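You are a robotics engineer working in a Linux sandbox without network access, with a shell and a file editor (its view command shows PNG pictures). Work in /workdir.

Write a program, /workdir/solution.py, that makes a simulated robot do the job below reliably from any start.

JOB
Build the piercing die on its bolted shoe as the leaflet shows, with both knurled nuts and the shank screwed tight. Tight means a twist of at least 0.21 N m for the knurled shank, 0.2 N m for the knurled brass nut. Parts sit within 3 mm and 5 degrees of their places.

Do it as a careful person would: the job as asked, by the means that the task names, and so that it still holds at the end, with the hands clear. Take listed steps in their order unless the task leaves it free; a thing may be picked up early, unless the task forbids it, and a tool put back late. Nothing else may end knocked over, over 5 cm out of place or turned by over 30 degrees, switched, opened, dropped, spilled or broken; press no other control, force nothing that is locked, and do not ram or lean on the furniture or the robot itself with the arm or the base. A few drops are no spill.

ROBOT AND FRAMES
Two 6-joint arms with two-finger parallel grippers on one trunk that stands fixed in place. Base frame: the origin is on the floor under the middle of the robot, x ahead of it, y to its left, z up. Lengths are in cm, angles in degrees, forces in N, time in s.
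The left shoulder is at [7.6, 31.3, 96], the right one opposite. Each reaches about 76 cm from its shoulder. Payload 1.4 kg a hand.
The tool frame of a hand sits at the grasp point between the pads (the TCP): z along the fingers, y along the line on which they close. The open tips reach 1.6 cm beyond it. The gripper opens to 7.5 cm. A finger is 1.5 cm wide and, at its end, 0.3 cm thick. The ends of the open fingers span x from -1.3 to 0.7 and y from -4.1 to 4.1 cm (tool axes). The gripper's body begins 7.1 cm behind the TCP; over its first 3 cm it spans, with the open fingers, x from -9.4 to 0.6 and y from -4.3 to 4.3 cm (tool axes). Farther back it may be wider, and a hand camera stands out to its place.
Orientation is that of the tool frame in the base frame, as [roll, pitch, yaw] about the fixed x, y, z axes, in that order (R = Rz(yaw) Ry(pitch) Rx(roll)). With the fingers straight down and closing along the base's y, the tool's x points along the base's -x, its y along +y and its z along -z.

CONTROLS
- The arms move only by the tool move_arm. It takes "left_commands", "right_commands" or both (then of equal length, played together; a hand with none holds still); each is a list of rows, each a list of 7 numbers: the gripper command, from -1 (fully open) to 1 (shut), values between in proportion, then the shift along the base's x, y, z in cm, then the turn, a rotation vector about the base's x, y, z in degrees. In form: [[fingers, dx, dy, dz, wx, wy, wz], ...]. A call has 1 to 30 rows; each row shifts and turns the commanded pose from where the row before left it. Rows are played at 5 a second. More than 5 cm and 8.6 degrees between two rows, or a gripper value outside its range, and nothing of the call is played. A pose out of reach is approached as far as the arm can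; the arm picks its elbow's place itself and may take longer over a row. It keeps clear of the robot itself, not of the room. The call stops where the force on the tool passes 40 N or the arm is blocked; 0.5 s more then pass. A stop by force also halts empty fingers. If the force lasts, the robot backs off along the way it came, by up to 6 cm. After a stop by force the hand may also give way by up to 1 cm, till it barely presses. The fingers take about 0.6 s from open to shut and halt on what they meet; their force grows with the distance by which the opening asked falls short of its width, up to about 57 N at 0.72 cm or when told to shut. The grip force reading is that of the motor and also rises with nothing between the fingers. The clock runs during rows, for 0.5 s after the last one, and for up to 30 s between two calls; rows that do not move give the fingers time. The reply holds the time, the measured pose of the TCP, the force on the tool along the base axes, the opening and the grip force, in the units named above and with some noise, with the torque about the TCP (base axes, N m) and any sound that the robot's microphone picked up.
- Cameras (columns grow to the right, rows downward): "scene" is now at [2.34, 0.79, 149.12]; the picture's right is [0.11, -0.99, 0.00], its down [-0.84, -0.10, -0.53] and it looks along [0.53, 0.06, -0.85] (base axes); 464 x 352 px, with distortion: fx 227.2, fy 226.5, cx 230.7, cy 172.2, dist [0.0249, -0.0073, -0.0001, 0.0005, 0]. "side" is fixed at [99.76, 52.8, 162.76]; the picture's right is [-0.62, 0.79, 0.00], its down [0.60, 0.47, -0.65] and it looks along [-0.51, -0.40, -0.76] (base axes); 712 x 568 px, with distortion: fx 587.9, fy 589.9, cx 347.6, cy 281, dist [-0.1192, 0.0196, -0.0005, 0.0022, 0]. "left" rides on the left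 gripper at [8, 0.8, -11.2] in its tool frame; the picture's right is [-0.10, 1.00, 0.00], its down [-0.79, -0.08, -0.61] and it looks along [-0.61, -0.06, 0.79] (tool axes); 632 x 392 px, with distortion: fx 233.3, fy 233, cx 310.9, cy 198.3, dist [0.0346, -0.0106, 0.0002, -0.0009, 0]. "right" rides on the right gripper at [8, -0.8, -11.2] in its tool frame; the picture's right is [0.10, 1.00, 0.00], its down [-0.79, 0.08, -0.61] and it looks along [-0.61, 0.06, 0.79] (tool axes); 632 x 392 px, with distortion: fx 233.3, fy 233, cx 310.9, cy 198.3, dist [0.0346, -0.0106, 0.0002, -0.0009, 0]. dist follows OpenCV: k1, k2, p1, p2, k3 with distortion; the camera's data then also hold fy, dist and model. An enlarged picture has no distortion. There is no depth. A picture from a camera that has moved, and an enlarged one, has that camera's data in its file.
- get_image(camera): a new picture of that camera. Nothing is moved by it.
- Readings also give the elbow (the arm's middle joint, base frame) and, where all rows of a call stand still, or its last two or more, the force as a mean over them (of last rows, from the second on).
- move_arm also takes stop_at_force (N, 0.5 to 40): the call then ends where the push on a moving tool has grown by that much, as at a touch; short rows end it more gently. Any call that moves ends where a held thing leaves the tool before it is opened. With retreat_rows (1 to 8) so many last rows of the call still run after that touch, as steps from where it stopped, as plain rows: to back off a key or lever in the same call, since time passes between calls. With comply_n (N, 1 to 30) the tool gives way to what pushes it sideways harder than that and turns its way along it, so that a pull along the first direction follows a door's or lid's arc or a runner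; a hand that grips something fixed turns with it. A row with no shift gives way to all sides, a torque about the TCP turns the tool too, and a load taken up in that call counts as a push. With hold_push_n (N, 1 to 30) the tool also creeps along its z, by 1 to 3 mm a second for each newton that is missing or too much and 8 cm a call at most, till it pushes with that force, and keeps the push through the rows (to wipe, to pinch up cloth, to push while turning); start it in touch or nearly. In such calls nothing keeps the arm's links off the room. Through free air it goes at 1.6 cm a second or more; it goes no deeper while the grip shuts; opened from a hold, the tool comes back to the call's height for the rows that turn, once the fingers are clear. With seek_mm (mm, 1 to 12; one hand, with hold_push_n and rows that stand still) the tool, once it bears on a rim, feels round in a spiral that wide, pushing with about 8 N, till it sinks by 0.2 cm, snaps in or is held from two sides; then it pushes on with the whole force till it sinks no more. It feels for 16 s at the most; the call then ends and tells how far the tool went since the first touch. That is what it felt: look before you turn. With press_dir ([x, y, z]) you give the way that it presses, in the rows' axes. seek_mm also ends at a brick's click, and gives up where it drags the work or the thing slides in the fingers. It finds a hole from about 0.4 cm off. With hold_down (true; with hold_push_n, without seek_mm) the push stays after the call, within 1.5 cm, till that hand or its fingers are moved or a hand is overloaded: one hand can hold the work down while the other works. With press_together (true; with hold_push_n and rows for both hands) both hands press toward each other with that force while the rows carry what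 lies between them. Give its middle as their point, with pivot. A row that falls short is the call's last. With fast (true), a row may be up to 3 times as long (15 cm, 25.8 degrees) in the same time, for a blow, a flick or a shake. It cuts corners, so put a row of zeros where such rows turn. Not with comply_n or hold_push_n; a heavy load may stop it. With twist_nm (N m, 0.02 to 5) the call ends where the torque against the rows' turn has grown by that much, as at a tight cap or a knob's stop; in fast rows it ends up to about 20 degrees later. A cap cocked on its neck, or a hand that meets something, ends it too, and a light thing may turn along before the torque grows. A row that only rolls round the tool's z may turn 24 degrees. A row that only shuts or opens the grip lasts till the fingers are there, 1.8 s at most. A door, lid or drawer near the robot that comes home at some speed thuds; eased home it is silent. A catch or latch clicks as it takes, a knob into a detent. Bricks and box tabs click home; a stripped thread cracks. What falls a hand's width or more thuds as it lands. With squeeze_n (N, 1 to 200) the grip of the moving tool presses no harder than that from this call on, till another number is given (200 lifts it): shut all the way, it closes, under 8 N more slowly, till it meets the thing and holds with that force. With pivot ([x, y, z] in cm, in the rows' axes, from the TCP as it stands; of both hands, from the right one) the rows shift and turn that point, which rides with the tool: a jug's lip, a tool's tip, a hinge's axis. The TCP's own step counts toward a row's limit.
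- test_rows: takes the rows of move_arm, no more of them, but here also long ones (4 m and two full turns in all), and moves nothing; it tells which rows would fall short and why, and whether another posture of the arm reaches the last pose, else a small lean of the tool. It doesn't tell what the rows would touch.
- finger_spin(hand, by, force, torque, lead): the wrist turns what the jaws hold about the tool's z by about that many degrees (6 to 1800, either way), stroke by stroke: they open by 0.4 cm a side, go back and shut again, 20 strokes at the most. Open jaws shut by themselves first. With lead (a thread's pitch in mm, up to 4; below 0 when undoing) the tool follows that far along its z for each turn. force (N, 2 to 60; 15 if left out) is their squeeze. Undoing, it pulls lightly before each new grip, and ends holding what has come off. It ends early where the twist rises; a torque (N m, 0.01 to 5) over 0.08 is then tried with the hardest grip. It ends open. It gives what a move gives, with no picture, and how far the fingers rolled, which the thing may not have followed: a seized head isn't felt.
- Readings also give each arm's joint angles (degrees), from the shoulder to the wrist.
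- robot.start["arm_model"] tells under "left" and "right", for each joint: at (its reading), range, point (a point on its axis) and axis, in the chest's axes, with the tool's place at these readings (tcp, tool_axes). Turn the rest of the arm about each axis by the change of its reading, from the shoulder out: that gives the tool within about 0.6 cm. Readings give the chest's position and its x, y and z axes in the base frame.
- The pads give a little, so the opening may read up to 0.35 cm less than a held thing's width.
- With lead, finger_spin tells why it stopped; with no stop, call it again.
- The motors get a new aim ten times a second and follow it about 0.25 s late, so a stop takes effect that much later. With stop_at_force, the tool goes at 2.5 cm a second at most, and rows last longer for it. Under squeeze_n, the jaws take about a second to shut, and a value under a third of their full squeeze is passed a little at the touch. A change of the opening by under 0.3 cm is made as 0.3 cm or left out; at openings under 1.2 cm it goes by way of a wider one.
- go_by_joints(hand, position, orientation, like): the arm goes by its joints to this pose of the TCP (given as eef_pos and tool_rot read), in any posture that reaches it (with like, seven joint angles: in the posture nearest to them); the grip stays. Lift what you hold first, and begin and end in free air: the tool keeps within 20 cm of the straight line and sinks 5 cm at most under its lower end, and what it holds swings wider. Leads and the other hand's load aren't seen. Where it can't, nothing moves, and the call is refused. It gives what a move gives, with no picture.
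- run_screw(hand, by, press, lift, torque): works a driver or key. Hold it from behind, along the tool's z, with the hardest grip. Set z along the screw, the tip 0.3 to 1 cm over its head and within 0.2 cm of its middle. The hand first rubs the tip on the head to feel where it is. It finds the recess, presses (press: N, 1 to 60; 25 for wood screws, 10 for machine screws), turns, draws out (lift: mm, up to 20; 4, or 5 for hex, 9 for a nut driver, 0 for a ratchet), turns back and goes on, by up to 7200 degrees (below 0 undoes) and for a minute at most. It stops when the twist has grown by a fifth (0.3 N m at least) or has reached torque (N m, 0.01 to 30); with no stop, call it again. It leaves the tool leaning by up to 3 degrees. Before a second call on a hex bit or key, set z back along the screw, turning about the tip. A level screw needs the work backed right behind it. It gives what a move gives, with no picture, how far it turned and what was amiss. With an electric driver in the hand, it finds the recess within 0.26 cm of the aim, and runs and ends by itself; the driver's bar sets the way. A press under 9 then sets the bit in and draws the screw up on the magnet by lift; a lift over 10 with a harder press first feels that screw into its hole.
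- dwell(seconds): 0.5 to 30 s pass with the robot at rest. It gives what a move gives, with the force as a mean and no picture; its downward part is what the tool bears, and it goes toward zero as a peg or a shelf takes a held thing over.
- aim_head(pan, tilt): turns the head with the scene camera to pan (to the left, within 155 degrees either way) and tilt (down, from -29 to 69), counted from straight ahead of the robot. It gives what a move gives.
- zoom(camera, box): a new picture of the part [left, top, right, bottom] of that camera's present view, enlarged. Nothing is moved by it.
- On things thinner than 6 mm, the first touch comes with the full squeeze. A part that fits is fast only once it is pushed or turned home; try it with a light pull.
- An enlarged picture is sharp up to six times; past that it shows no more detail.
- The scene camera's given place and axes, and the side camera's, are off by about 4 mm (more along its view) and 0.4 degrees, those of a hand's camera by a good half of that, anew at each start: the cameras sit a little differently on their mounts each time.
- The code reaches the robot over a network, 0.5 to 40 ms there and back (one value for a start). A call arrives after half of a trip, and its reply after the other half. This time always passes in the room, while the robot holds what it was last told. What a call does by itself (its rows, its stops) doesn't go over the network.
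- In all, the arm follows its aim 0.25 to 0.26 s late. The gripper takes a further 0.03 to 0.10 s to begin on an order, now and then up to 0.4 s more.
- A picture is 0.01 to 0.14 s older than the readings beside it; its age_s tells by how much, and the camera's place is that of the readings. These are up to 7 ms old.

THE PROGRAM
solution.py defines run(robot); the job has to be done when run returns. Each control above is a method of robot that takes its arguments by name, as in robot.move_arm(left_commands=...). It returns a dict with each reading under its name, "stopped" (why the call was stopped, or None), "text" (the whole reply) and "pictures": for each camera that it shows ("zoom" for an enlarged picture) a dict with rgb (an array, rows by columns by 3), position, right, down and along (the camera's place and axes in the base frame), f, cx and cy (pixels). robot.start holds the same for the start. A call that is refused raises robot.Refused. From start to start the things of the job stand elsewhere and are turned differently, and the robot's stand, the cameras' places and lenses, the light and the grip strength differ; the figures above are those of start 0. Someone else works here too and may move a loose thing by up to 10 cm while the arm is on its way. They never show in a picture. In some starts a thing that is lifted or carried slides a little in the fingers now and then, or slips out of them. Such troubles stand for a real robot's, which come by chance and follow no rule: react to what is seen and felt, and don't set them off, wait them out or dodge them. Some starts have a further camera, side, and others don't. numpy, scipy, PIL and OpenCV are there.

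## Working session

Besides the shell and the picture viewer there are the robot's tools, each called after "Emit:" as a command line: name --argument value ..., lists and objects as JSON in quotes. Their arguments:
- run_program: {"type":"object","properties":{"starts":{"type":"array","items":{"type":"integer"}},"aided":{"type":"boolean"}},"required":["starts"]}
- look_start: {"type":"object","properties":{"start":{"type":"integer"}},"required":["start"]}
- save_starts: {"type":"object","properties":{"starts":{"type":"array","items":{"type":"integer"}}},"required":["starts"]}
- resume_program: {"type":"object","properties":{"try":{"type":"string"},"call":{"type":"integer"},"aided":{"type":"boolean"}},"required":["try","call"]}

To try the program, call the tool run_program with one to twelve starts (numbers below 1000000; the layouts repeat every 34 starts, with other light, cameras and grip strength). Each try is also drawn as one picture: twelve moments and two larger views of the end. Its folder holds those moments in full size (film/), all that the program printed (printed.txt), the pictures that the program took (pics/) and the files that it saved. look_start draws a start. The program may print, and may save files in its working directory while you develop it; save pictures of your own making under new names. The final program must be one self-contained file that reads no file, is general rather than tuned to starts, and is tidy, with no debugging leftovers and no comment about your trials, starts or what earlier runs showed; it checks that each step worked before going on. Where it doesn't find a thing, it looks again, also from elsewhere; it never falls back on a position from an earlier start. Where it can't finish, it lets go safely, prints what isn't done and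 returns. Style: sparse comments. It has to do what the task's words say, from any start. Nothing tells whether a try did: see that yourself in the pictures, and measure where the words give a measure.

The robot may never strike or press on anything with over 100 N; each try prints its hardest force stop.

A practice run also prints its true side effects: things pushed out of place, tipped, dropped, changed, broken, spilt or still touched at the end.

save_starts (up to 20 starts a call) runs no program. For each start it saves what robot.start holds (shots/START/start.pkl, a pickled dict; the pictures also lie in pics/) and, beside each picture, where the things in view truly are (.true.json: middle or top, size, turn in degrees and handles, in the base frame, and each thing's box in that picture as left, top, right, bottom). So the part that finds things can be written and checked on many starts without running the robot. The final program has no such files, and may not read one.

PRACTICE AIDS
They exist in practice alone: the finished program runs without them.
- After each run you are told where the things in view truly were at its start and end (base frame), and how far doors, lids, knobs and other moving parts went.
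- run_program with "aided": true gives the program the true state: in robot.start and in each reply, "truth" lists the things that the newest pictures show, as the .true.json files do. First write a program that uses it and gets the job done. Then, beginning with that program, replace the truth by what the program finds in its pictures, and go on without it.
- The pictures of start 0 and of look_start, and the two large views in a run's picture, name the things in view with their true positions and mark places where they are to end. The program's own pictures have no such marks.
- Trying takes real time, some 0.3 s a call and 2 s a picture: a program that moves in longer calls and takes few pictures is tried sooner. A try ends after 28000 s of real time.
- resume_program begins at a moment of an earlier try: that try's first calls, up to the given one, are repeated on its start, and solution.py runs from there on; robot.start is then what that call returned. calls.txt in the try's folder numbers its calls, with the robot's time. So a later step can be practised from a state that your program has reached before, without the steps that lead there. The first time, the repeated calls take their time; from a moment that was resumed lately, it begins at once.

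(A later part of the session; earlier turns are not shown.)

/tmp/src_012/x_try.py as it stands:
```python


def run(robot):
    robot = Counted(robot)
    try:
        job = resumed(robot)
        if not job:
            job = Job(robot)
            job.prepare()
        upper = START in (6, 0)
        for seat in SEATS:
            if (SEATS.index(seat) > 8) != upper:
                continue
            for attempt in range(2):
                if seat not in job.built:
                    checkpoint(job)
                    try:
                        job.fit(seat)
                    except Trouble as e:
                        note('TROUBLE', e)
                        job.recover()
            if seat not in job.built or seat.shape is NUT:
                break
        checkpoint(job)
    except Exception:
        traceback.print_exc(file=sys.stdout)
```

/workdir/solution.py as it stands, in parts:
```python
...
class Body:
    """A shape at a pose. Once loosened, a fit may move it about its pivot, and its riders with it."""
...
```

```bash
        if not arm.parked:
            arm.follow(arm.sweep(route(self.room(), arm, arm.home, arm.opening)))

    # ------------------------------------------------------------ looking over the table

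    def prepare(self):
        for arm in self.arms:
            self.park(arm)
            arm.find_fingers()
            note('mount', arm.mount[:3, 3])  # dev
        for pan, tilt in ((0, 57), (10, 52), (-10, 61)):
            overview = take_overview(self.robot, pan, tilt)
            self.corners, leaflet = overview.corners, overview.leaflet()
            known = [leaflet] if leaflet else []
            known += find_parts(overview, known, [SHOE, RACK] + [seat.shape for seat in SEATS])
            trace('survey', overview, known)  # dev
            self.fixtures = [b for b in known if b.shape in (LEAFLET, RACK)]
            self.loose = [b for b in known if b.shape.grip]
            self.shoe = next((Body(SHOE, b.pose) for b in known if b.shape is SHOE), None)
            if self.shoe and not self.missing():
                break
        if not self.shoe:
            raise Trouble('the shoe was not found')
        self.loose += find_parts(overview, self.things(), self.missing(), True)
        for arm in self.arms:
            self.get_bearings(arm)

    def get_bearings(self, arm):
        """Learns how an arm's readings err, from views of the shoe."""
        for joints in viewpoints(self.room(), arm, self.shoe.middle, (24, 28, 32)):
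            self.travel(arm, joints, WIDEST)
            view = arm.picture(self.shoe.points(200), 4)
            hand = arm.hand(view)
            score = lock_on(view, self.assembly, [hand], hand)
            refine([view], self.assembly, [hand], (2, 1.5), hand)
            note('bearings %s %.2f' % (arm.name, score), offset(hand), np.sqrt(np.diag(hand.give)))  # dev
            trace('bearings', view, self.assembly, hand)  # dev
            if score > .5:
                arm.learn(hand)

    def survey(self):
        """Looks over the table again, for what has moved or fallen."""
        for arm in self.arms:
            self.park(arm)
        overview = take_overview(self.robot)
        self.loose = [body for body in self.loose if overview.confirms(body, self.near(body))]
        note('survey for', [s.name for s in self.missing()])  # dev
        self.loose += find_parts(overview, self.things(), self.missing(), True, self.ghosts)
        trace('survey', overview, self.things())  # dev

    def look_around(self, shape, first):
        """Seeks a part with the hands' cameras, outward from a place."""
        grid = [np.array([x, y, TABLE]) for x in (32, 47, 62) for y in self.shoe.position[1] + np.arange(-48, 49, 24)]
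        for place in [first * (1, 1, 0) + TABLE * Z] + sorted(grid, key=lambda p: norm(p - first)):
            arm = min(self.arms, key=lambda arm: norm(place - base_of(arm.side)))
            for joints in viewpoints(self.room(), arm, place, (34, 40), 14)[1:2]:
                self.travel(arm, joints, WIDEST)
                view = arm.picture(place[None], 10)
                hand = arm.hand(view)
                if lock_on(view, [Body(b.shape, b.pose) for b in self.things() if b.shape is not LEAFLET], [hand], hand) < .4:
                    hand.move_to(arm.pose)
                overview = Overview([view])
                overview.keep_to(self.corners)
                self.loose += find_parts(overview, self.things(), [s for s in self.missing() if s is shape], True)
                trace('around', view, self.things())  # dev
            if shape not in self.missing():
                return

    # ------------------------------------------------------------ looking closely

    def fit_loose(self, arm, view, body, pose, stray):
        """Fits a loose part from a pose, and the hand with it. Returns how well, the part's pose and the hand."""
        trial, lying = Body(body.shape, pose), is_lying(pose)
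        perched = trial.points(300)[:, 2].min() > TABLE + .25
        lean = 1.5 if body.shape in (PILLAR, PUNCH) and not lying else 3 if perched and lying else .7 if perched else .2
        spin = 0 if body.shape.round and not lying else 1 + 10 * stray
        trial.loosen(leeway((stray, stray, .04 + .3 * stray * (perched and lying)), (lean, lean, spin)))
        view.pose = arm.pose @ arm.mount
        hand = arm.hand(view)
        others = [hand, *self.near(body)]
        score = lock_on(view, [trial], others, hand)
        refine([view], [trial], others, (2, 1.5), hand)
        note('  look %s %.2f' % (body.name, score), 'body', offset(trial), 'hand', offset(hand))  # dev
        trace('look', view, [trial], *others)  # dev
        return score, trial.pose, hand

    def look_at(self, arm, body, stray):
        """Finds a loose part in a new picture. Returns how it has to be moved, or None if it lies otherwise than was planned."""
        view, start = arm.picture(body.points(200), .8 + 3 * stray), body.pose
        fits = [self.fit_loose(arm, view, body, start, stray)]
        if fits[0][0] < .65:
            view.pose = arm.pose @ arm.mount
            levels = {TABLE, round(body.points(300)[:, 2].min(), 1)}
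            rests = [shifted(rest, (*(body.middle - apply(rest, body.shape.middle))[:2], z))
                     for rests in rests_of(body.shape, True) for rest in rests for z in levels]
            fits += [self.fit_loose(arm, view, body, pose, .2) for pose in likeliest(view, body.shape, rests, 3)]
        score, pose, hand = max(fits, key=lambda fit: fit[0] + .08 * (fit is fits[0]))
        if score < .45:
            self.loose.remove(body)
            self.ghosts.append(body)
            raise Trouble(f'the {body.name} is not where it was')
        arm.learn(hand)
        body.pose = pose
        change = difference(start, pose, body.shape.middle)
        return pose @ inv(start) if norm(change[:3]) < 1.5 and norm(change[3:]) < 15 else None

    def look_in_hand(self, arm, view, others):
        held = arm.held
        pivot, R = apply(inv(held.pose), arm.pose[:3, 3] + arm.pose[:3, 2]), level_axes(arm.pose)
        fits, start = [], held.pose
        for slip in (1, 3, 7):
            held.pose = start
            spin = 0 if held.shape.round and not is_lying(start) else slip * (1.5 if held.shape is HOLDER else .7)
            held.loosen(leeway((.12 * slip, .06, .12 * slip), (.7, 1.2 * slip, spin), R), pivot)
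            fits.append((lock_on(view, [held], others) - .01 * slip, held.pose))
            if fits[-1][0] > .7:
                break
        score, held.pose = max(fits, key=lambda fit: fit[0])
        held.expected = held.expected if len(fits) == 1 else held.pose
        if score < .42:
            trace('lost', view, [held], *others)  # dev
            held.pose = start
            raise Trouble(f'the {held.name} was not seen in the hand')
        return score

    def locate_hand(self, arm, views, others):
        """Fits the hand against the assembly, with more leeway if need be."""
        for seat, body in self.built.items():
            lean = .8 if body.shape is PILLAR else .2
            body.loosen(leeway((.05, .05, .02), (lean, lean, 0 if body.shape.round else .4)), 1.2 * Z)
            body.expected = self.seat_pose(seat, body.pose)
        before = [body.pose for body in self.assembly]
        for extra in (0, 1):
            hand = arm.hand(*views)
            hand.give = hand.give + extra * leeway(.4, .8)
            score = lock_on(views[-1], self.assembly, [hand, *others], hand)
            if score > (.4 if extra else .6):
                return hand
            note('  poor lock %.2f' % score)  # dev
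            trace('poor', views[-1], self.assembly, hand, *others)  # dev
            hand.move_to(arm.pose)
            for body, pose in zip(self.assembly, before):
                body.pose = pose
        raise Trouble('the assembly was not recognised')

    def look_at_seat(self, arm, seat):
        """Fits the held part and the hand against the assembly."""
        held = arm.held
        P = held.points(300)
        mouth = apply(self.shoe.pose, (seat.x, 0, seat.entry))
        views = [arm.picture(np.vstack([P, mouth]), .6)] if held.shape.round else []
        around = self.shoe.points(400)
        views.append(arm.picture(np.vstack([P, around[norm((around - mouth)[:, :2]) < (7 if held.shape.round else 12)]]), .8))
        own = self.look_in_hand(arm, views[0], [arm.hand(), *self.assembly])
        hand = self.locate_hand(arm, views, [held])
        refine(views, [held, *self.assembly], [hand], (4, 3, 2, 1.5), hand)
        note('  seat look %.2f %.2f %.2f' % (own, agreement(views[0], [held], [hand, *self.assembly]), agreement(views[-1], self.assembly, [hand, held])), 'held', offset(held), 'hand', offset(hand))  # dev
        for view in views: trace('seat', view, [held, *self.assembly], hand)  # dev
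        arm.in_hand = inv(hand.pose) @ held.pose
        arm.learn(hand)

    def measure(self, arm, seat, heights, enough):
        """How far above its seat the pending part is, sought about some heights; None if it is not seen there."""
        body, start, fits = self.pending, self.pending.pose, []
        home, around = self.seat_pose(seat, start), self.shoe.points(400)
        P = apply(home, body.shape.skin[:200])
        view = arm.picture(np.vstack([P, P + max(heights) * Z, around[norm((around - body.position)[:, :2]) < 5]]), .8)
        body.pose = shifted(home, heights[0] * Z)
        hand = self.locate_hand(arm, [view], [body])
        for height in heights:
            body.pose = shifted(home, height * Z)
            body.loosen(leeway((.06, .06, .4), (1, 1, 0 if body.shape.round else .5)))
            score = lock_on(view, [body], [hand, *self.assembly])
            miss = difference(home, body.pose, body.shape.middle)
            fits.append((score * (miss[2] > -.3 and norm(miss[:2]) < .3), body.pose, body.expected))
            if fits[-1][0] > .8:
                break
        score, body.pose, body.expected = max(fits, key=lambda fit: fit[0])
        refine([view], [body, *self.assembly], [hand], (3, 2, 1.5), hand)
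        note('  check %s %.2f' % (body.name, score), difference(home, body.pose), 'hand', offset(hand))  # dev
        trace('check', view, [body, *self.assembly], hand)  # dev
        arm.learn(hand)
        if score < enough:
            body.pose = start
            return None
        rim = P if not body.shape.round else apply(home, np.zeros((1, 3)))
        return (apply(body.pose @ inv(home), rim) - rim)[:, 2].max()

    def check(self, seat):
        """How far above its seat the pending part is. Looks from other sides if need be."""
        place = self.seat_pose(seat)[:3, 3]
        heights = [0, *np.arange(min(self.pending.position[2] - place[2], seat.entry - seat.z), .3, -1.5), seat.entry - seat.z - .3]
        stands = [(arm, None) for arm in self.arms if norm(arm.pose[:2, 3] - place[:2]) < 8]
        arm = min(self.arms, key=lambda arm: norm(place - base_of(arm.side)))
        stands += [(arm, joints) for joints in viewpoints(self.room(), arm, self.pending.middle, (20, 24, 28), 30)]
        for arm, joints in stands:
            if joints is not None:
                self.travel(arm, joints, WIDEST)
            with suppress(Trouble):
                height = self.measure(arm, seat, heights, .55)
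                if height is not None:
                    return height
        self.pending = None
        raise Trouble(f'the {seat.shape.name} is not at its seat')
E
cat > src/h_job.py <<'E'


class Job(Bench):
    """The handling of the parts."""

    # ------------------------------------------------------------ taking and setting down

    def widest_opening(self, body, pose):
        """The opening that leaves the fingers the most room, both to a part and to the things around it."""
        room, width = self.room(body), body.shape.grip.width
        return max(np.minimum(width + np.array([3, 2, 1.2, .8]), WIDEST),
                   key=lambda w: min((w - width) / 2, np.r_[-1, MARGINS][room.clearance(pose[None], w)[0]]) + .01 * w * (w < width + 1.3))

    def take(self, body, carry):
        """Grips and lifts a part, unless it turns out to lie otherwise than was planned."""
        arm, shape, goal = carry.arm, body.shape, carry.start @ carry.grasp
        opening = max(self.widest_opening(body, goal), shape.grip.width + 1.2)
        cloud, sink = hand_cloud(WIDEST)
        close = min(body.points()[:, 2].max() - apply(goal, TIP * Z)[2] + .9, 2.4)
        above = max(-(self.room().gap(apply(goal, cloud)) - sink).min() + 2.5, close + 1.5)
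        self.hover(arm, goal, above, WIDEST)
        arm.set_opening(opening)
        for height in [above] + [4.5] * int(above > 7.5) + [close]:
            if height < above:
                arm.glide(shifted(goal, height * Z), 2.5)
            change = self.look_at(arm, body, .6 if height == above else .1)
            if change is None:
                return False
            goal = change @ goal
        R, spare, spin = level_axes(goal), (opening - shape.grip.width) / 2, 3 if shape.round else 1.5
        arm.trim(shifted(goal, close * Z), strictness((.3, .25 * spare, .6), (1.5, 2, spin), R), TIP * Z, 2)
        arm.glide(goal, .8, touching=True)
        arm.trim(goal, strictness((.2, .15, .12), (1.5, 2, spin), R), TIP * Z, 3)
        note('  before grip', difference(goal, arm.pose, TIP * Z))  # dev
        arm.work_fingers(0)
        note('  gripped', arm.opening, arm.reply[arm.name + '_grasp_force'], difference(goal, arm.pose, TIP * Z))  # dev
        if not -.45 < arm.opening - shape.grip.width < .25:
            self.withdraw(arm, body, opening)
            raise Trouble(f'the fingers missed the {body.name}')
        found = inv(arm.pose) @ goal @ inv(carry.grasp)
        pads = apply(inv(found), Z) * (shape in (BLOCK, STRIPPER), 0, 1)
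        across = found[:3, 1] if shape in (BLOCK, STRIPPER) else np.cross(found[:3, 2], np.cross(Y, found[:3, 2]))
        squared = nudged(found, np.r_[0, 0, 0, turn_of(swing(across * np.sign(across[1]), Y))], apply(found, pads))
        arm.held, arm.in_hand = body, shifted(squared, -Y * apply(squared, pads)[1])
        self.loose.remove(body)
        arm.bear(shape.weight)
        if not arm.glide(shifted(arm.pose, 3.2 * Z), 1.2, touching=shape in (PILLAR, PUNCH)):
            raise Trouble(f'the {body.name} could not be lifted')
        return True

    def let_go(self, arm):
        body = arm.held
        arm.bear(0.0)
        arm.held = None
        self.withdraw(arm, body, self.widest_opening(body, arm.pose))

    def withdraw(self, arm, body, opening=None):
        level = arm.pose[2, 3] + max(body.points()[:, 2].max() - apply(arm.pose, TIP * Z)[2] + 1.2, 2)
        for _ in range(2):
            if arm.pose[2, 3] < level - .7:
                arm.follow(arm.sweep([arm.q, lifted(arm, arm.q, arm.pose[2, 3] + 1.2), lifted(arm, arm.q, level)]), opening=opening)

    def set_down(self, arm, end):
        body = arm.held
        self.hover(arm, end @ inv(arm.in_hand), 3)
        with suppress(Trouble):
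            self.look_in_hand(arm, arm.picture(body.points(200), 1.2), [arm.hand()])
        arm.in_hand = inv(arm.pose) @ body.pose
        goal = end @ inv(arm.in_hand)
        arm.glide(shifted(goal, .6 * Z))
        for depth in (.3, .8):
            arm.glide(shifted(goal, -depth * Z), .4, touching=True)
            note('  set down', difference(goal, arm.pose))  # dev
            if arm.pose[2, 3] - goal[2, 3] > .2 - depth:
                break
        place = body.middle
        self.let_go(arm)
        body.pose = end if is_lying(end) or not body.shape.round else flat(*end[:2, 3], TABLE)
        body.pose = shifted(body.pose, (place - apply(end, body.shape.middle)) * (1, 1, 0))
        self.loose.append(body)

    def put_away(self, arm):
        """Sets a held part down on an open place."""
        relays = relay_stations(self.room(), self.corners, [arm], arm.held, inv(arm.in_hand)[None], arm.held.shape.round)
        cost, _, _, end = min((relay.choice() for relay in relays), key=lambda choice: choice[0], default=[np.inf] * 4)
        if np.isinf(cost):
            raise Trouble(f'there is no place to set the {arm.held.name} down')
        self.set_down(arm, end)

    def shove(self, body):
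        """Pushes a part that cannot be taken to a better place."""
        plan = plan_shove(self.room(body), self.room(), self.corners, self.arms, body)
        if not plan:
            raise Trouble(f'the {body.name} is out of reach')
        arm, first, last = plan
        note('SHOVE', body.name, arm.name, first[:3, 3], last[:3, 3], first[:3, 2])  # dev
        self.hover(arm, first, 3, 0)
        for depth in (.6, 1.2):
            arm.glide(shifted(first, -depth * Z), .7, touching=True)
            if arm.pose[2, 3] - first[2, 3] > .25 - depth:
                break
        level = Z * np.clip(arm.pose[2, 3] + .3 - first[2, 3], -.6, .5)
        arm.glide(shifted(first, level))
        arm.glide(shifted(last, level), .5, touching=True)
        arm.glide(shifted(arm.pose, unit(first[:3, 3] - last[:3, 3]) * .5 + 2.5 * Z))
        self.loose.remove(body)
        self.survey()

    # ------------------------------------------------------------ putting parts in

    def mouth(self, seat, like):
        """The pose of a part that just enters its seat, turned like the given pose."""
        guides = [b for b in self.assembly if b.shape is seat.guide]
        if not seat.shape.round and len(guides) == 2:
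            a, b = (apply(g.pose, (0, 0, seat.entry + TABLE - g.position[2])) for g in guides)
            place, yaw = (a + b) / 2, heading(a - b)
        else:
            place = apply(self.shoe.pose, (seat.x, 0, seat.entry))
            guide = min(guides, key=lambda g: norm(g.position - place))
            if guide is not self.shoe:
                own = next(s for s, body in self.built.items() if body is guide)
                place = apply(guide.pose @ inv(self.seat_pose(own, guide.pose)), place)
            yaw = heading(guide.pose[:3, 0])
        turned = heading(like[:3, 0])
        return flat(*place, turned if seat.shape.round else turned + wrap(yaw - turned, 180))

    def aim(self, arm, mouth, height, exact):
        """The pose from which a dip brings the held part into a mouth, and the weights for a miss of it."""
        shape, q = arm.held.shape, arm.joints_for(mouth @ inv(arm.in_hand))
        step, way = arm.shoulder_way(q, arm.in_hand[:3, 3])
        weights = strictness((exact, exact, .35), (1.2, 1.2, 8) if shape.round else (1.2, 1.2, np.degrees(exact / shape.radius) * 1.2))
        return arm.pose_at(q + height * step), weights @ (np.eye(6) - np.outer(way * (1, 1, 0, 1, 1, 1), np.eye(6)[2]))

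    def enter(self, arm, seat, like):
        """Dips the held part at the mouth of its seat, and aims anew, till it sinks in."""
        exact = .03 if seat.shape in (PIN, PUNCH) else .06
        self.travel(arm, arm.joints_for(shifted(self.mouth(seat, like), (2.5 if seat.shape is HOLDER else 1.8) * Z) @ inv(arm.in_hand)))
        self.look_at_seat(arm, seat)
        arm.glide(self.aim(arm, self.mouth(seat, like), .9, exact)[0], 1)
        for attempt in range(10):
            for _ in range(3 if attempt or exact < .05 else 1):
                self.look_at_seat(arm, seat)
                mouth, foot = self.mouth(seat, like), arm.in_hand[:3, 3]
                goal, weights = self.aim(arm, mouth, .75, exact)
                note('  hover', difference(goal, arm.pose, foot), '%.1f' % norm(weights @ difference(arm.pose, goal, foot)))  # dev
                if norm(weights @ difference(arm.pose, goal, foot)) < 1.3:
                    break
                arm.trim(goal, weights, foot, 5)
                note('  steered', difference(goal, arm.pose, foot), '%.1f' % norm(weights @ difference(arm.pose, goal, foot)))  # dev
            for depth in (.7, 1.3):
                arm.dip(arm.held.position[2] - mouth[2, 3] + depth, foot)
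                note('  dipped', difference(mouth, arm.held.pose))  # dev
                if arm.held.position[2] - mouth[2, 3] < -.5:
                    return
            self.look_at_seat(arm, seat)
            miss = difference(self.mouth(seat, like), arm.held.pose)
            note('  probed', miss)  # dev
            if miss[2] < -.45 or seat.shape is SHANK and norm(miss[:2]) < .1 and miss[2] < -.2:
                return
            arm.dip(miss[2] - .75, foot)
        raise Trouble(f'the {seat.shape.name} did not go in')

    def insert(self, arm, seat, like):
        """Brings the held part down to its seat, rocking it where it sticks, and lets it go."""
        body = arm.held
        self.enter(arm, seat, like)
        mouth = self.mouth(seat, like)
        home = shifted(mouth, (seat.z + seat.drop - seat.entry) * Z)
        for press, *rock in ((.1, 0, 0), (.8, 0, 0), (.5, 1.5, 0), (.5, 0, 1.5), (.5, -1.5, 0), (.5, 0, -1.5)):
            if body.position[2] - home[2, 3] > .3:
                pose = nudged(shifted(home, -press * Z), np.r_[0, 0, 0, rock, 0], mouth[:3, 3])
                arm.follow(arm.line(pose @ inv(arm.in_hand), .8, arm.in_hand[:3, 3]), touching=True)
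                note('  lowered', difference(home, body.pose), arm.reply['stopped'] or '')  # dev
                if body.position[2] > max(mouth[2, 3] - .6, home[2, 3] + .6):
                    raise Trouble(f'the {body.name} stuck at the mouth of its seat')
        self.pending = body
        self.let_go(arm)

    def press(self, seat):
        """Presses the pending part down with the finger tips, where it stands highest."""
        body, grip = self.pending, seat.shape.grip
        high_end = 0 if body.shape.round else np.clip(body.pose[2, 0] * 200, -1, 1) * min(.7 * body.shape.high[0], 5)
        home = shifted(self.seat_pose(seat, body.pose), body.pose[:3, 0] * high_end)
        grasps = np.array([upright_grasp(grip.face, tilt) for tilt in range(-10, 31, 5)])
        poses = frame(home[:3, 3]) @ hinge(2, heading(home[:3, 0]) + np.arange(0, 360, 15 if body.shape.round else 90))
        rise = body.position[2] - home[2, 3] + 1.5
        cost, k, g, pose = Station(self.room(body), self.arms, grasps, shifted(poses, .15 * Z), grip.straddle, rise).choice()
        note('  PRESS', cost)  # dev
        if np.isfinite(cost):
            arm, goal = self.arms[k], shifted(pose, -.15 * Z) @ grasps[g]
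            self.hover(arm, goal, max(rise, seat.entry - seat.z - grip.face + 1.5), grip.straddle)
            self.measure(arm, seat, [rise - 1.5], .5)
            arm.trim(shifted(goal, (arm.pose[2, 3] - goal[2, 3]) * Z), strictness((.12, .12, .5), (2, 2, 5)), TIP * Z)
            arm.glide(shifted(goal, -1.2 * Z), .6, touching=True)
            note('  pressed', difference(goal, arm.pose, TIP * Z))  # dev
            self.withdraw(arm, body)
            arm.work_fingers(max(grip.width + 1, 4))

    def screw(self, seat, height):
        """Turns the pending part down by its knurl, stroke by stroke with a light grip, and tight with a firm one."""
        body, knurl = self.pending, 2 * seat.shape.high[0]
        opening, room, heights, firm = knurl + 1.6, self.room(body), [], False
        arm = max(self.arms, key=lambda arm: len(stroke_poses(room, arm, body, .45, opening)) - 6 * arm.parked)
        for stroke in range(40):
            poses = stroke_poses(room, arm, body, max(.45 - height, .1), opening)
            if len(poses) < 10:
                raise Trouble(f'the {body.name} cannot be turned')
            path = arm.joints_for(np.array([shifted(T, -Z * .12 * k / len(poses)) for k, T in enumerate(poses)]))
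            if stroke == 0:
                self.hover(arm, poses[0], body.shape.high[2] + .8, opening)
                self.measure(arm, seat, [height], .45)
                arm.glide(poses[0])
            else:
                arm.follow([*path[norm(path - arm.q).argmin():2:-6], path[0]], opening=opening, fast=True)
            arm.trim(poses[0], strictness((.3, .25, .2), (3, 3, 10), level_axes(poses[0])), TIP * Z, 2)
            seen = self.measure(arm, seat, [height], .45)
            height = height if seen is None else seen
            heights.append(height)
            if height > .13 and len(heights) > 4 and height > heights[-5] - .1:
                self.withdraw(arm, body)
                raise Trouble(f'the {body.name} does not run down its thread')
            firm, torques = firm or height < .03, []
            step = 4 if firm else 14 if height < .12 else len(path)
            for k in range(0, len(path) - 3, step):
                torques.append(arm.twist(path[k:k + step + 1], STROKE_STEP, None if k else 0 if firm else knurl - .25))
                note('  stroke', stroke, k, 'firm' * int(firm), 'torque %.2f' % torques[-1], arm.opening, arm.reply[arm.name + '_grasp_force'], arm.lag)  # dev
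                if firm and (torques[-1] > .33 or sum(torque > .25 for torque in torques) > 2):
                    return self.withdraw(arm, body, opening)
                if not firm and torques[-1] > .15:
                    break
            firm = torques[-1] > .15 and height < .3
        raise Trouble(f'the {body.name} did not get tight')

    # ------------------------------------------------------------ the steps

    def choose(self, seat):
        """The part to take next on the way to filling a seat, and its carry, or None if it cannot be taken."""
        options = []
        for body in [b for b in self.loose if b.shape is seat.shape]:
            for other in self.loose:
                if other.middle[2] > body.middle[2] and other is not body and body.distance(other.points() - .3 * Z).min() < -.1:
                    return other, plan_carry(self.room(other), self.corners, self.arms, other)
            room = self.room(body)
            options.append((body, plan_carry(room, self.corners, self.arms, body, seat_station(room, self.arms, seat, self.seat_pose(seat)))))
        # A part that has fallen onto the assembly goes first.
        return min(options, key=lambda o: (self.shoe.distance(o[0].middle * (1, 1, 0) + Z * (TABLE + .5)) > 0, o[1].cost if o[1] else np.inf))

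    def bring(self, seat):
        for _ in range(10):
            body, carry = self.choose(seat)
            if not carry:
                self.shove(body)
                continue
            note(body.name.upper(), seat.x, carry.arm.name, 'cost %.1f' % carry.cost, 'tilt %.0f' % heading((-carry.grasp[2, 2], carry.grasp[0, 2])), body.position, body.axis, 'final' if carry.final else carry.end[:3, 3])  # dev
            if self.take(body, carry):
                if carry.final:
                    return self.insert(carry.arm, seat, carry.end)
                self.set_down(carry.arm, carry.end)
        raise Trouble(f'the {seat.shape.name} could not be brought to its seat')

    def fit(self, seat, mishap):
        if seat.shape in self.missing() and not self.pending:
            self.look_around(seat.shape, mishap)
        if not self.pending and seat.shape in self.missing():
            self.pending = Body(seat.shape, self.seat_pose(seat))
        if not self.pending:
            self.bring(seat)
        height = self.check(seat)
        checkpoint(self)  # dev
        if seat.shape in THREADED and height < seat.entry - seat.z - .2:
            self.screw(seat, height)
            height = self.check(seat)
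        for limit in (.2, .25) * (seat.shape not in THREADED):
            if height > limit:
                self.press(seat)
                height = self.check(seat)
        if height > .33:
            if seat.shape not in THREADED or height > seat.drop:
                self.loose.append(self.pending)
                self.pending = None
            raise Trouble(f'the {seat.shape.name} stands {10 * height:.0f} mm high')
        self.built[seat], self.pending = self.pending, None

    def free_hands(self):
        for arm in self.arms:
            if arm.held:
                self.put_away(arm)
            elif arm.opening > .25 and arm.reply[arm.name + '_grasp_force'] > 5:
                arm.work_fingers(arm.opening + 1.4)
            self.park(arm)

    def build(self):
        for seat in SEATS:
            mishap = self.shoe.position
            for attempt in range(10):
                self.favour = turn(Z * 140 * attempt) @ X * (attempt > 1)
                try:
                    if attempt:
                        self.free_hands()
                        self.survey()
                    if seat not in self.built:
                        self.fit(seat, mishap)
                    checkpoint(self)  # dev
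                    break
                except Exception as trouble:
                    print(f'{seat.shape.name}: {trouble}')
                    note('TROUBLE', '' if isinstance(trouble, Trouble) else traceback.format_exc())  # dev
                    mishap = next((arm.pose[:3, 3] for arm in self.arms if not arm.parked), mishap)
            else:
                raise Trouble(f'the {seat.shape.name} could not be fitted')


def run(robot):
    job = Job(robot)
    try:
        job.prepare()
        job.build()
    except Exception as trouble:
        print(f'Stopped: {trouble}')
    for _ in range(3):
        with suppress(Exception):
            job.free_hands()
    undone = [seat.shape.name for seat in SEATS if seat not in job.built]
    print('Not done: ' + ', '.join(undone) if undone else 'The die is built, with both nuts and the shank tight.')
E
cat >> /tmp/e2.py <<'E'
E
python3 - <<'E'
exec(open('/workdir/tools/ed.py').read())
sub('a_geom.py',('from functools','from contextlib import suppress\nfrom functools'))
sub('c_fit.py',('def offset(body):','''def likeliest(view, shape, poses, count, reach=2.5):
    """The few of many poses whose outlines fit a view best, each shifted level by up to so many cm to where it does."""
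    scale, found = .4, []
    field = cv2.resize(view.edges, None, fx=scale, fy=scale, interpolation=cv2.INTER_AREA)
    for pose in poses:
        body = Body(shape, pose)
        P, D = outline(view, body)
        if len(P) > 15:
            uv, n = drawn(view, body, P, D)
            pixels = int(reach * scale * view.f / norm(body.middle - view.eye))
            score, at = peak(slide(field, (uv + .5) * scale - .5, n, pixels, 1.5))
            found.append((score, shifted(pose, view.on_level(view.project(body.middle) + (at - pixels) / scale, body.middle[2]) - body.middle)))
    return [pose for _, pose in sorted(found, key=lambda hit: -hit[0])[:count]]


def offset(body):'''))
E
cat > src/x_try.py <<'E'


_run = run


def run(robot):
    robot = Counted(robot)
    job = resumed(robot)
    if not job:
        return _run(robot)
    try:
        job.build()
        job.free_hands()
    except Exception:
        traceback.print_exc(file=sys.stdout)
E
python3 tools/build.py x_try
```

```text
2196 lines
```

```bash
cd /workdir; wc -l src/[a-h]_*.py src/x_try.py solution.py; grep -n "def " src/g_job.py src/h_job.py | cut -c1-110
```

```text
   306 src/a_geom.py
    79 src/b_parts.py
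   248 src/c_fit.py
   271 src/d_find.py
   293 src/e_arm.py
   317 src/f_plan.py
   268 src/g_job.py
   324 src/h_job.py
    15 src/x_try.py
  2196 solution.py
  4317 total
src/g_job.py:5:def strictness(along, about, R=np.eye(3)):
src/g_job.py:10:def level_axes(pose):
src/g_job.py:18:    def __init__(self, robot):
src/g_job.py:27:    def assembly(self):
src/g_job.py:30:    def things(self, without=None):
src/g_job.py:33:    def room(self, without=None):
src/g_job.py:36:    def near(self, body, distance=14):
src/g_job.py:39:    def missing(self):
src/g_job.py:45:    def seat_pose(self, seat, like=None):
src/g_job.py:51:    def travel(self, arm, goal, opening=None):
src/g_job.py:61:    def hover(self, arm, pose, height, opening=None):
src/g_job.py:64:    def park(self, arm):
src/g_job.py:70:    def prepare(self):
src/g_job.py:92:    def get_bearings(self, arm):
src/g_job.py:105:    def survey(self):
src/g_job.py:115:    def look_around(self, shape, first):
src/g_job.py:135:    def fit_loose(self, arm, view, body, pose, stray):
src/g_job.py:151:    def look_at(self, arm, body, stray):
src/g_job.py:171:    def look_in_hand(self, arm, view, others):
src/g_job.py:190:    def locate_hand(self, arm, views, others):
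src/g_job.py:210:    def look_at_seat(self, arm, seat):
src/g_job.py:226:    def measure(self, arm, seat, heights, enough):
src/g_job.py:253:    def check(self, seat):
src/h_job.py:8:    def widest_opening(self, body, pose):
src/h_job.py:14:    def take(self, body, carry):
src/h_job.py:51:    def let_go(self, arm):
src/h_job.py:57:    def withdraw(self, arm, body, opening=None):
src/h_job.py:63:    def set_down(self, arm, end):
src/h_job.py:82:    def put_away(self, arm):
src/h_job.py:90:    def shove(self, body):
src/h_job.py:111:    def mouth(self, seat, like):
src/h_job.py:127:    def aim(self, arm, mouth, height, exact):
src/h_job.py:134:    def enter(self, arm, seat, like):
src/h_job.py:163:    def insert(self, arm, seat, like):
src/h_job.py:179:    def press(self, seat):
src/h_job.py:199:    def screw(self, seat, height):
src/h_job.py:236:    def choose(self, seat):
src/h_job.py:248:    def bring(self, seat):
src/h_job.py:261:    def fit(self, seat, mishap):
src/h_job.py:284:    def free_hands(self):
src/h_job.py:292:    def build(self):
src/h_job.py:313:def run(robot):
```

```bash
cd /workdir; ls; wc -l src/*.py tools/*.py
```

```text
pics
runs
shots
solution.py
src
start0
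tools
   306 src/a_geom.py
    79 src/b_parts.py
   248 src/c_fit.py
   271 src/d_find.py
    75 src/dev_main.py
   293 src/e_arm.py
    19 src/exp1.py
    52 src/exp2.py
    54 src/exp3.py
    33 src/exp4.py
   317 src/f_plan.py
   268 src/g_job.py
   324 src/h_job.py
    68 src/kin0.py
    41 src/x_exp.py
    15 src/x_try.py
    10 tools/build.py
    25 tools/common.py
    68 tools/dims.py
     8 tools/ed.py
    43 tools/fake.py
    51 tools/lib.py
    12 tools/mont.py
    11 tools/recmont.py
     4 tools/tr.py
  2695 total
```

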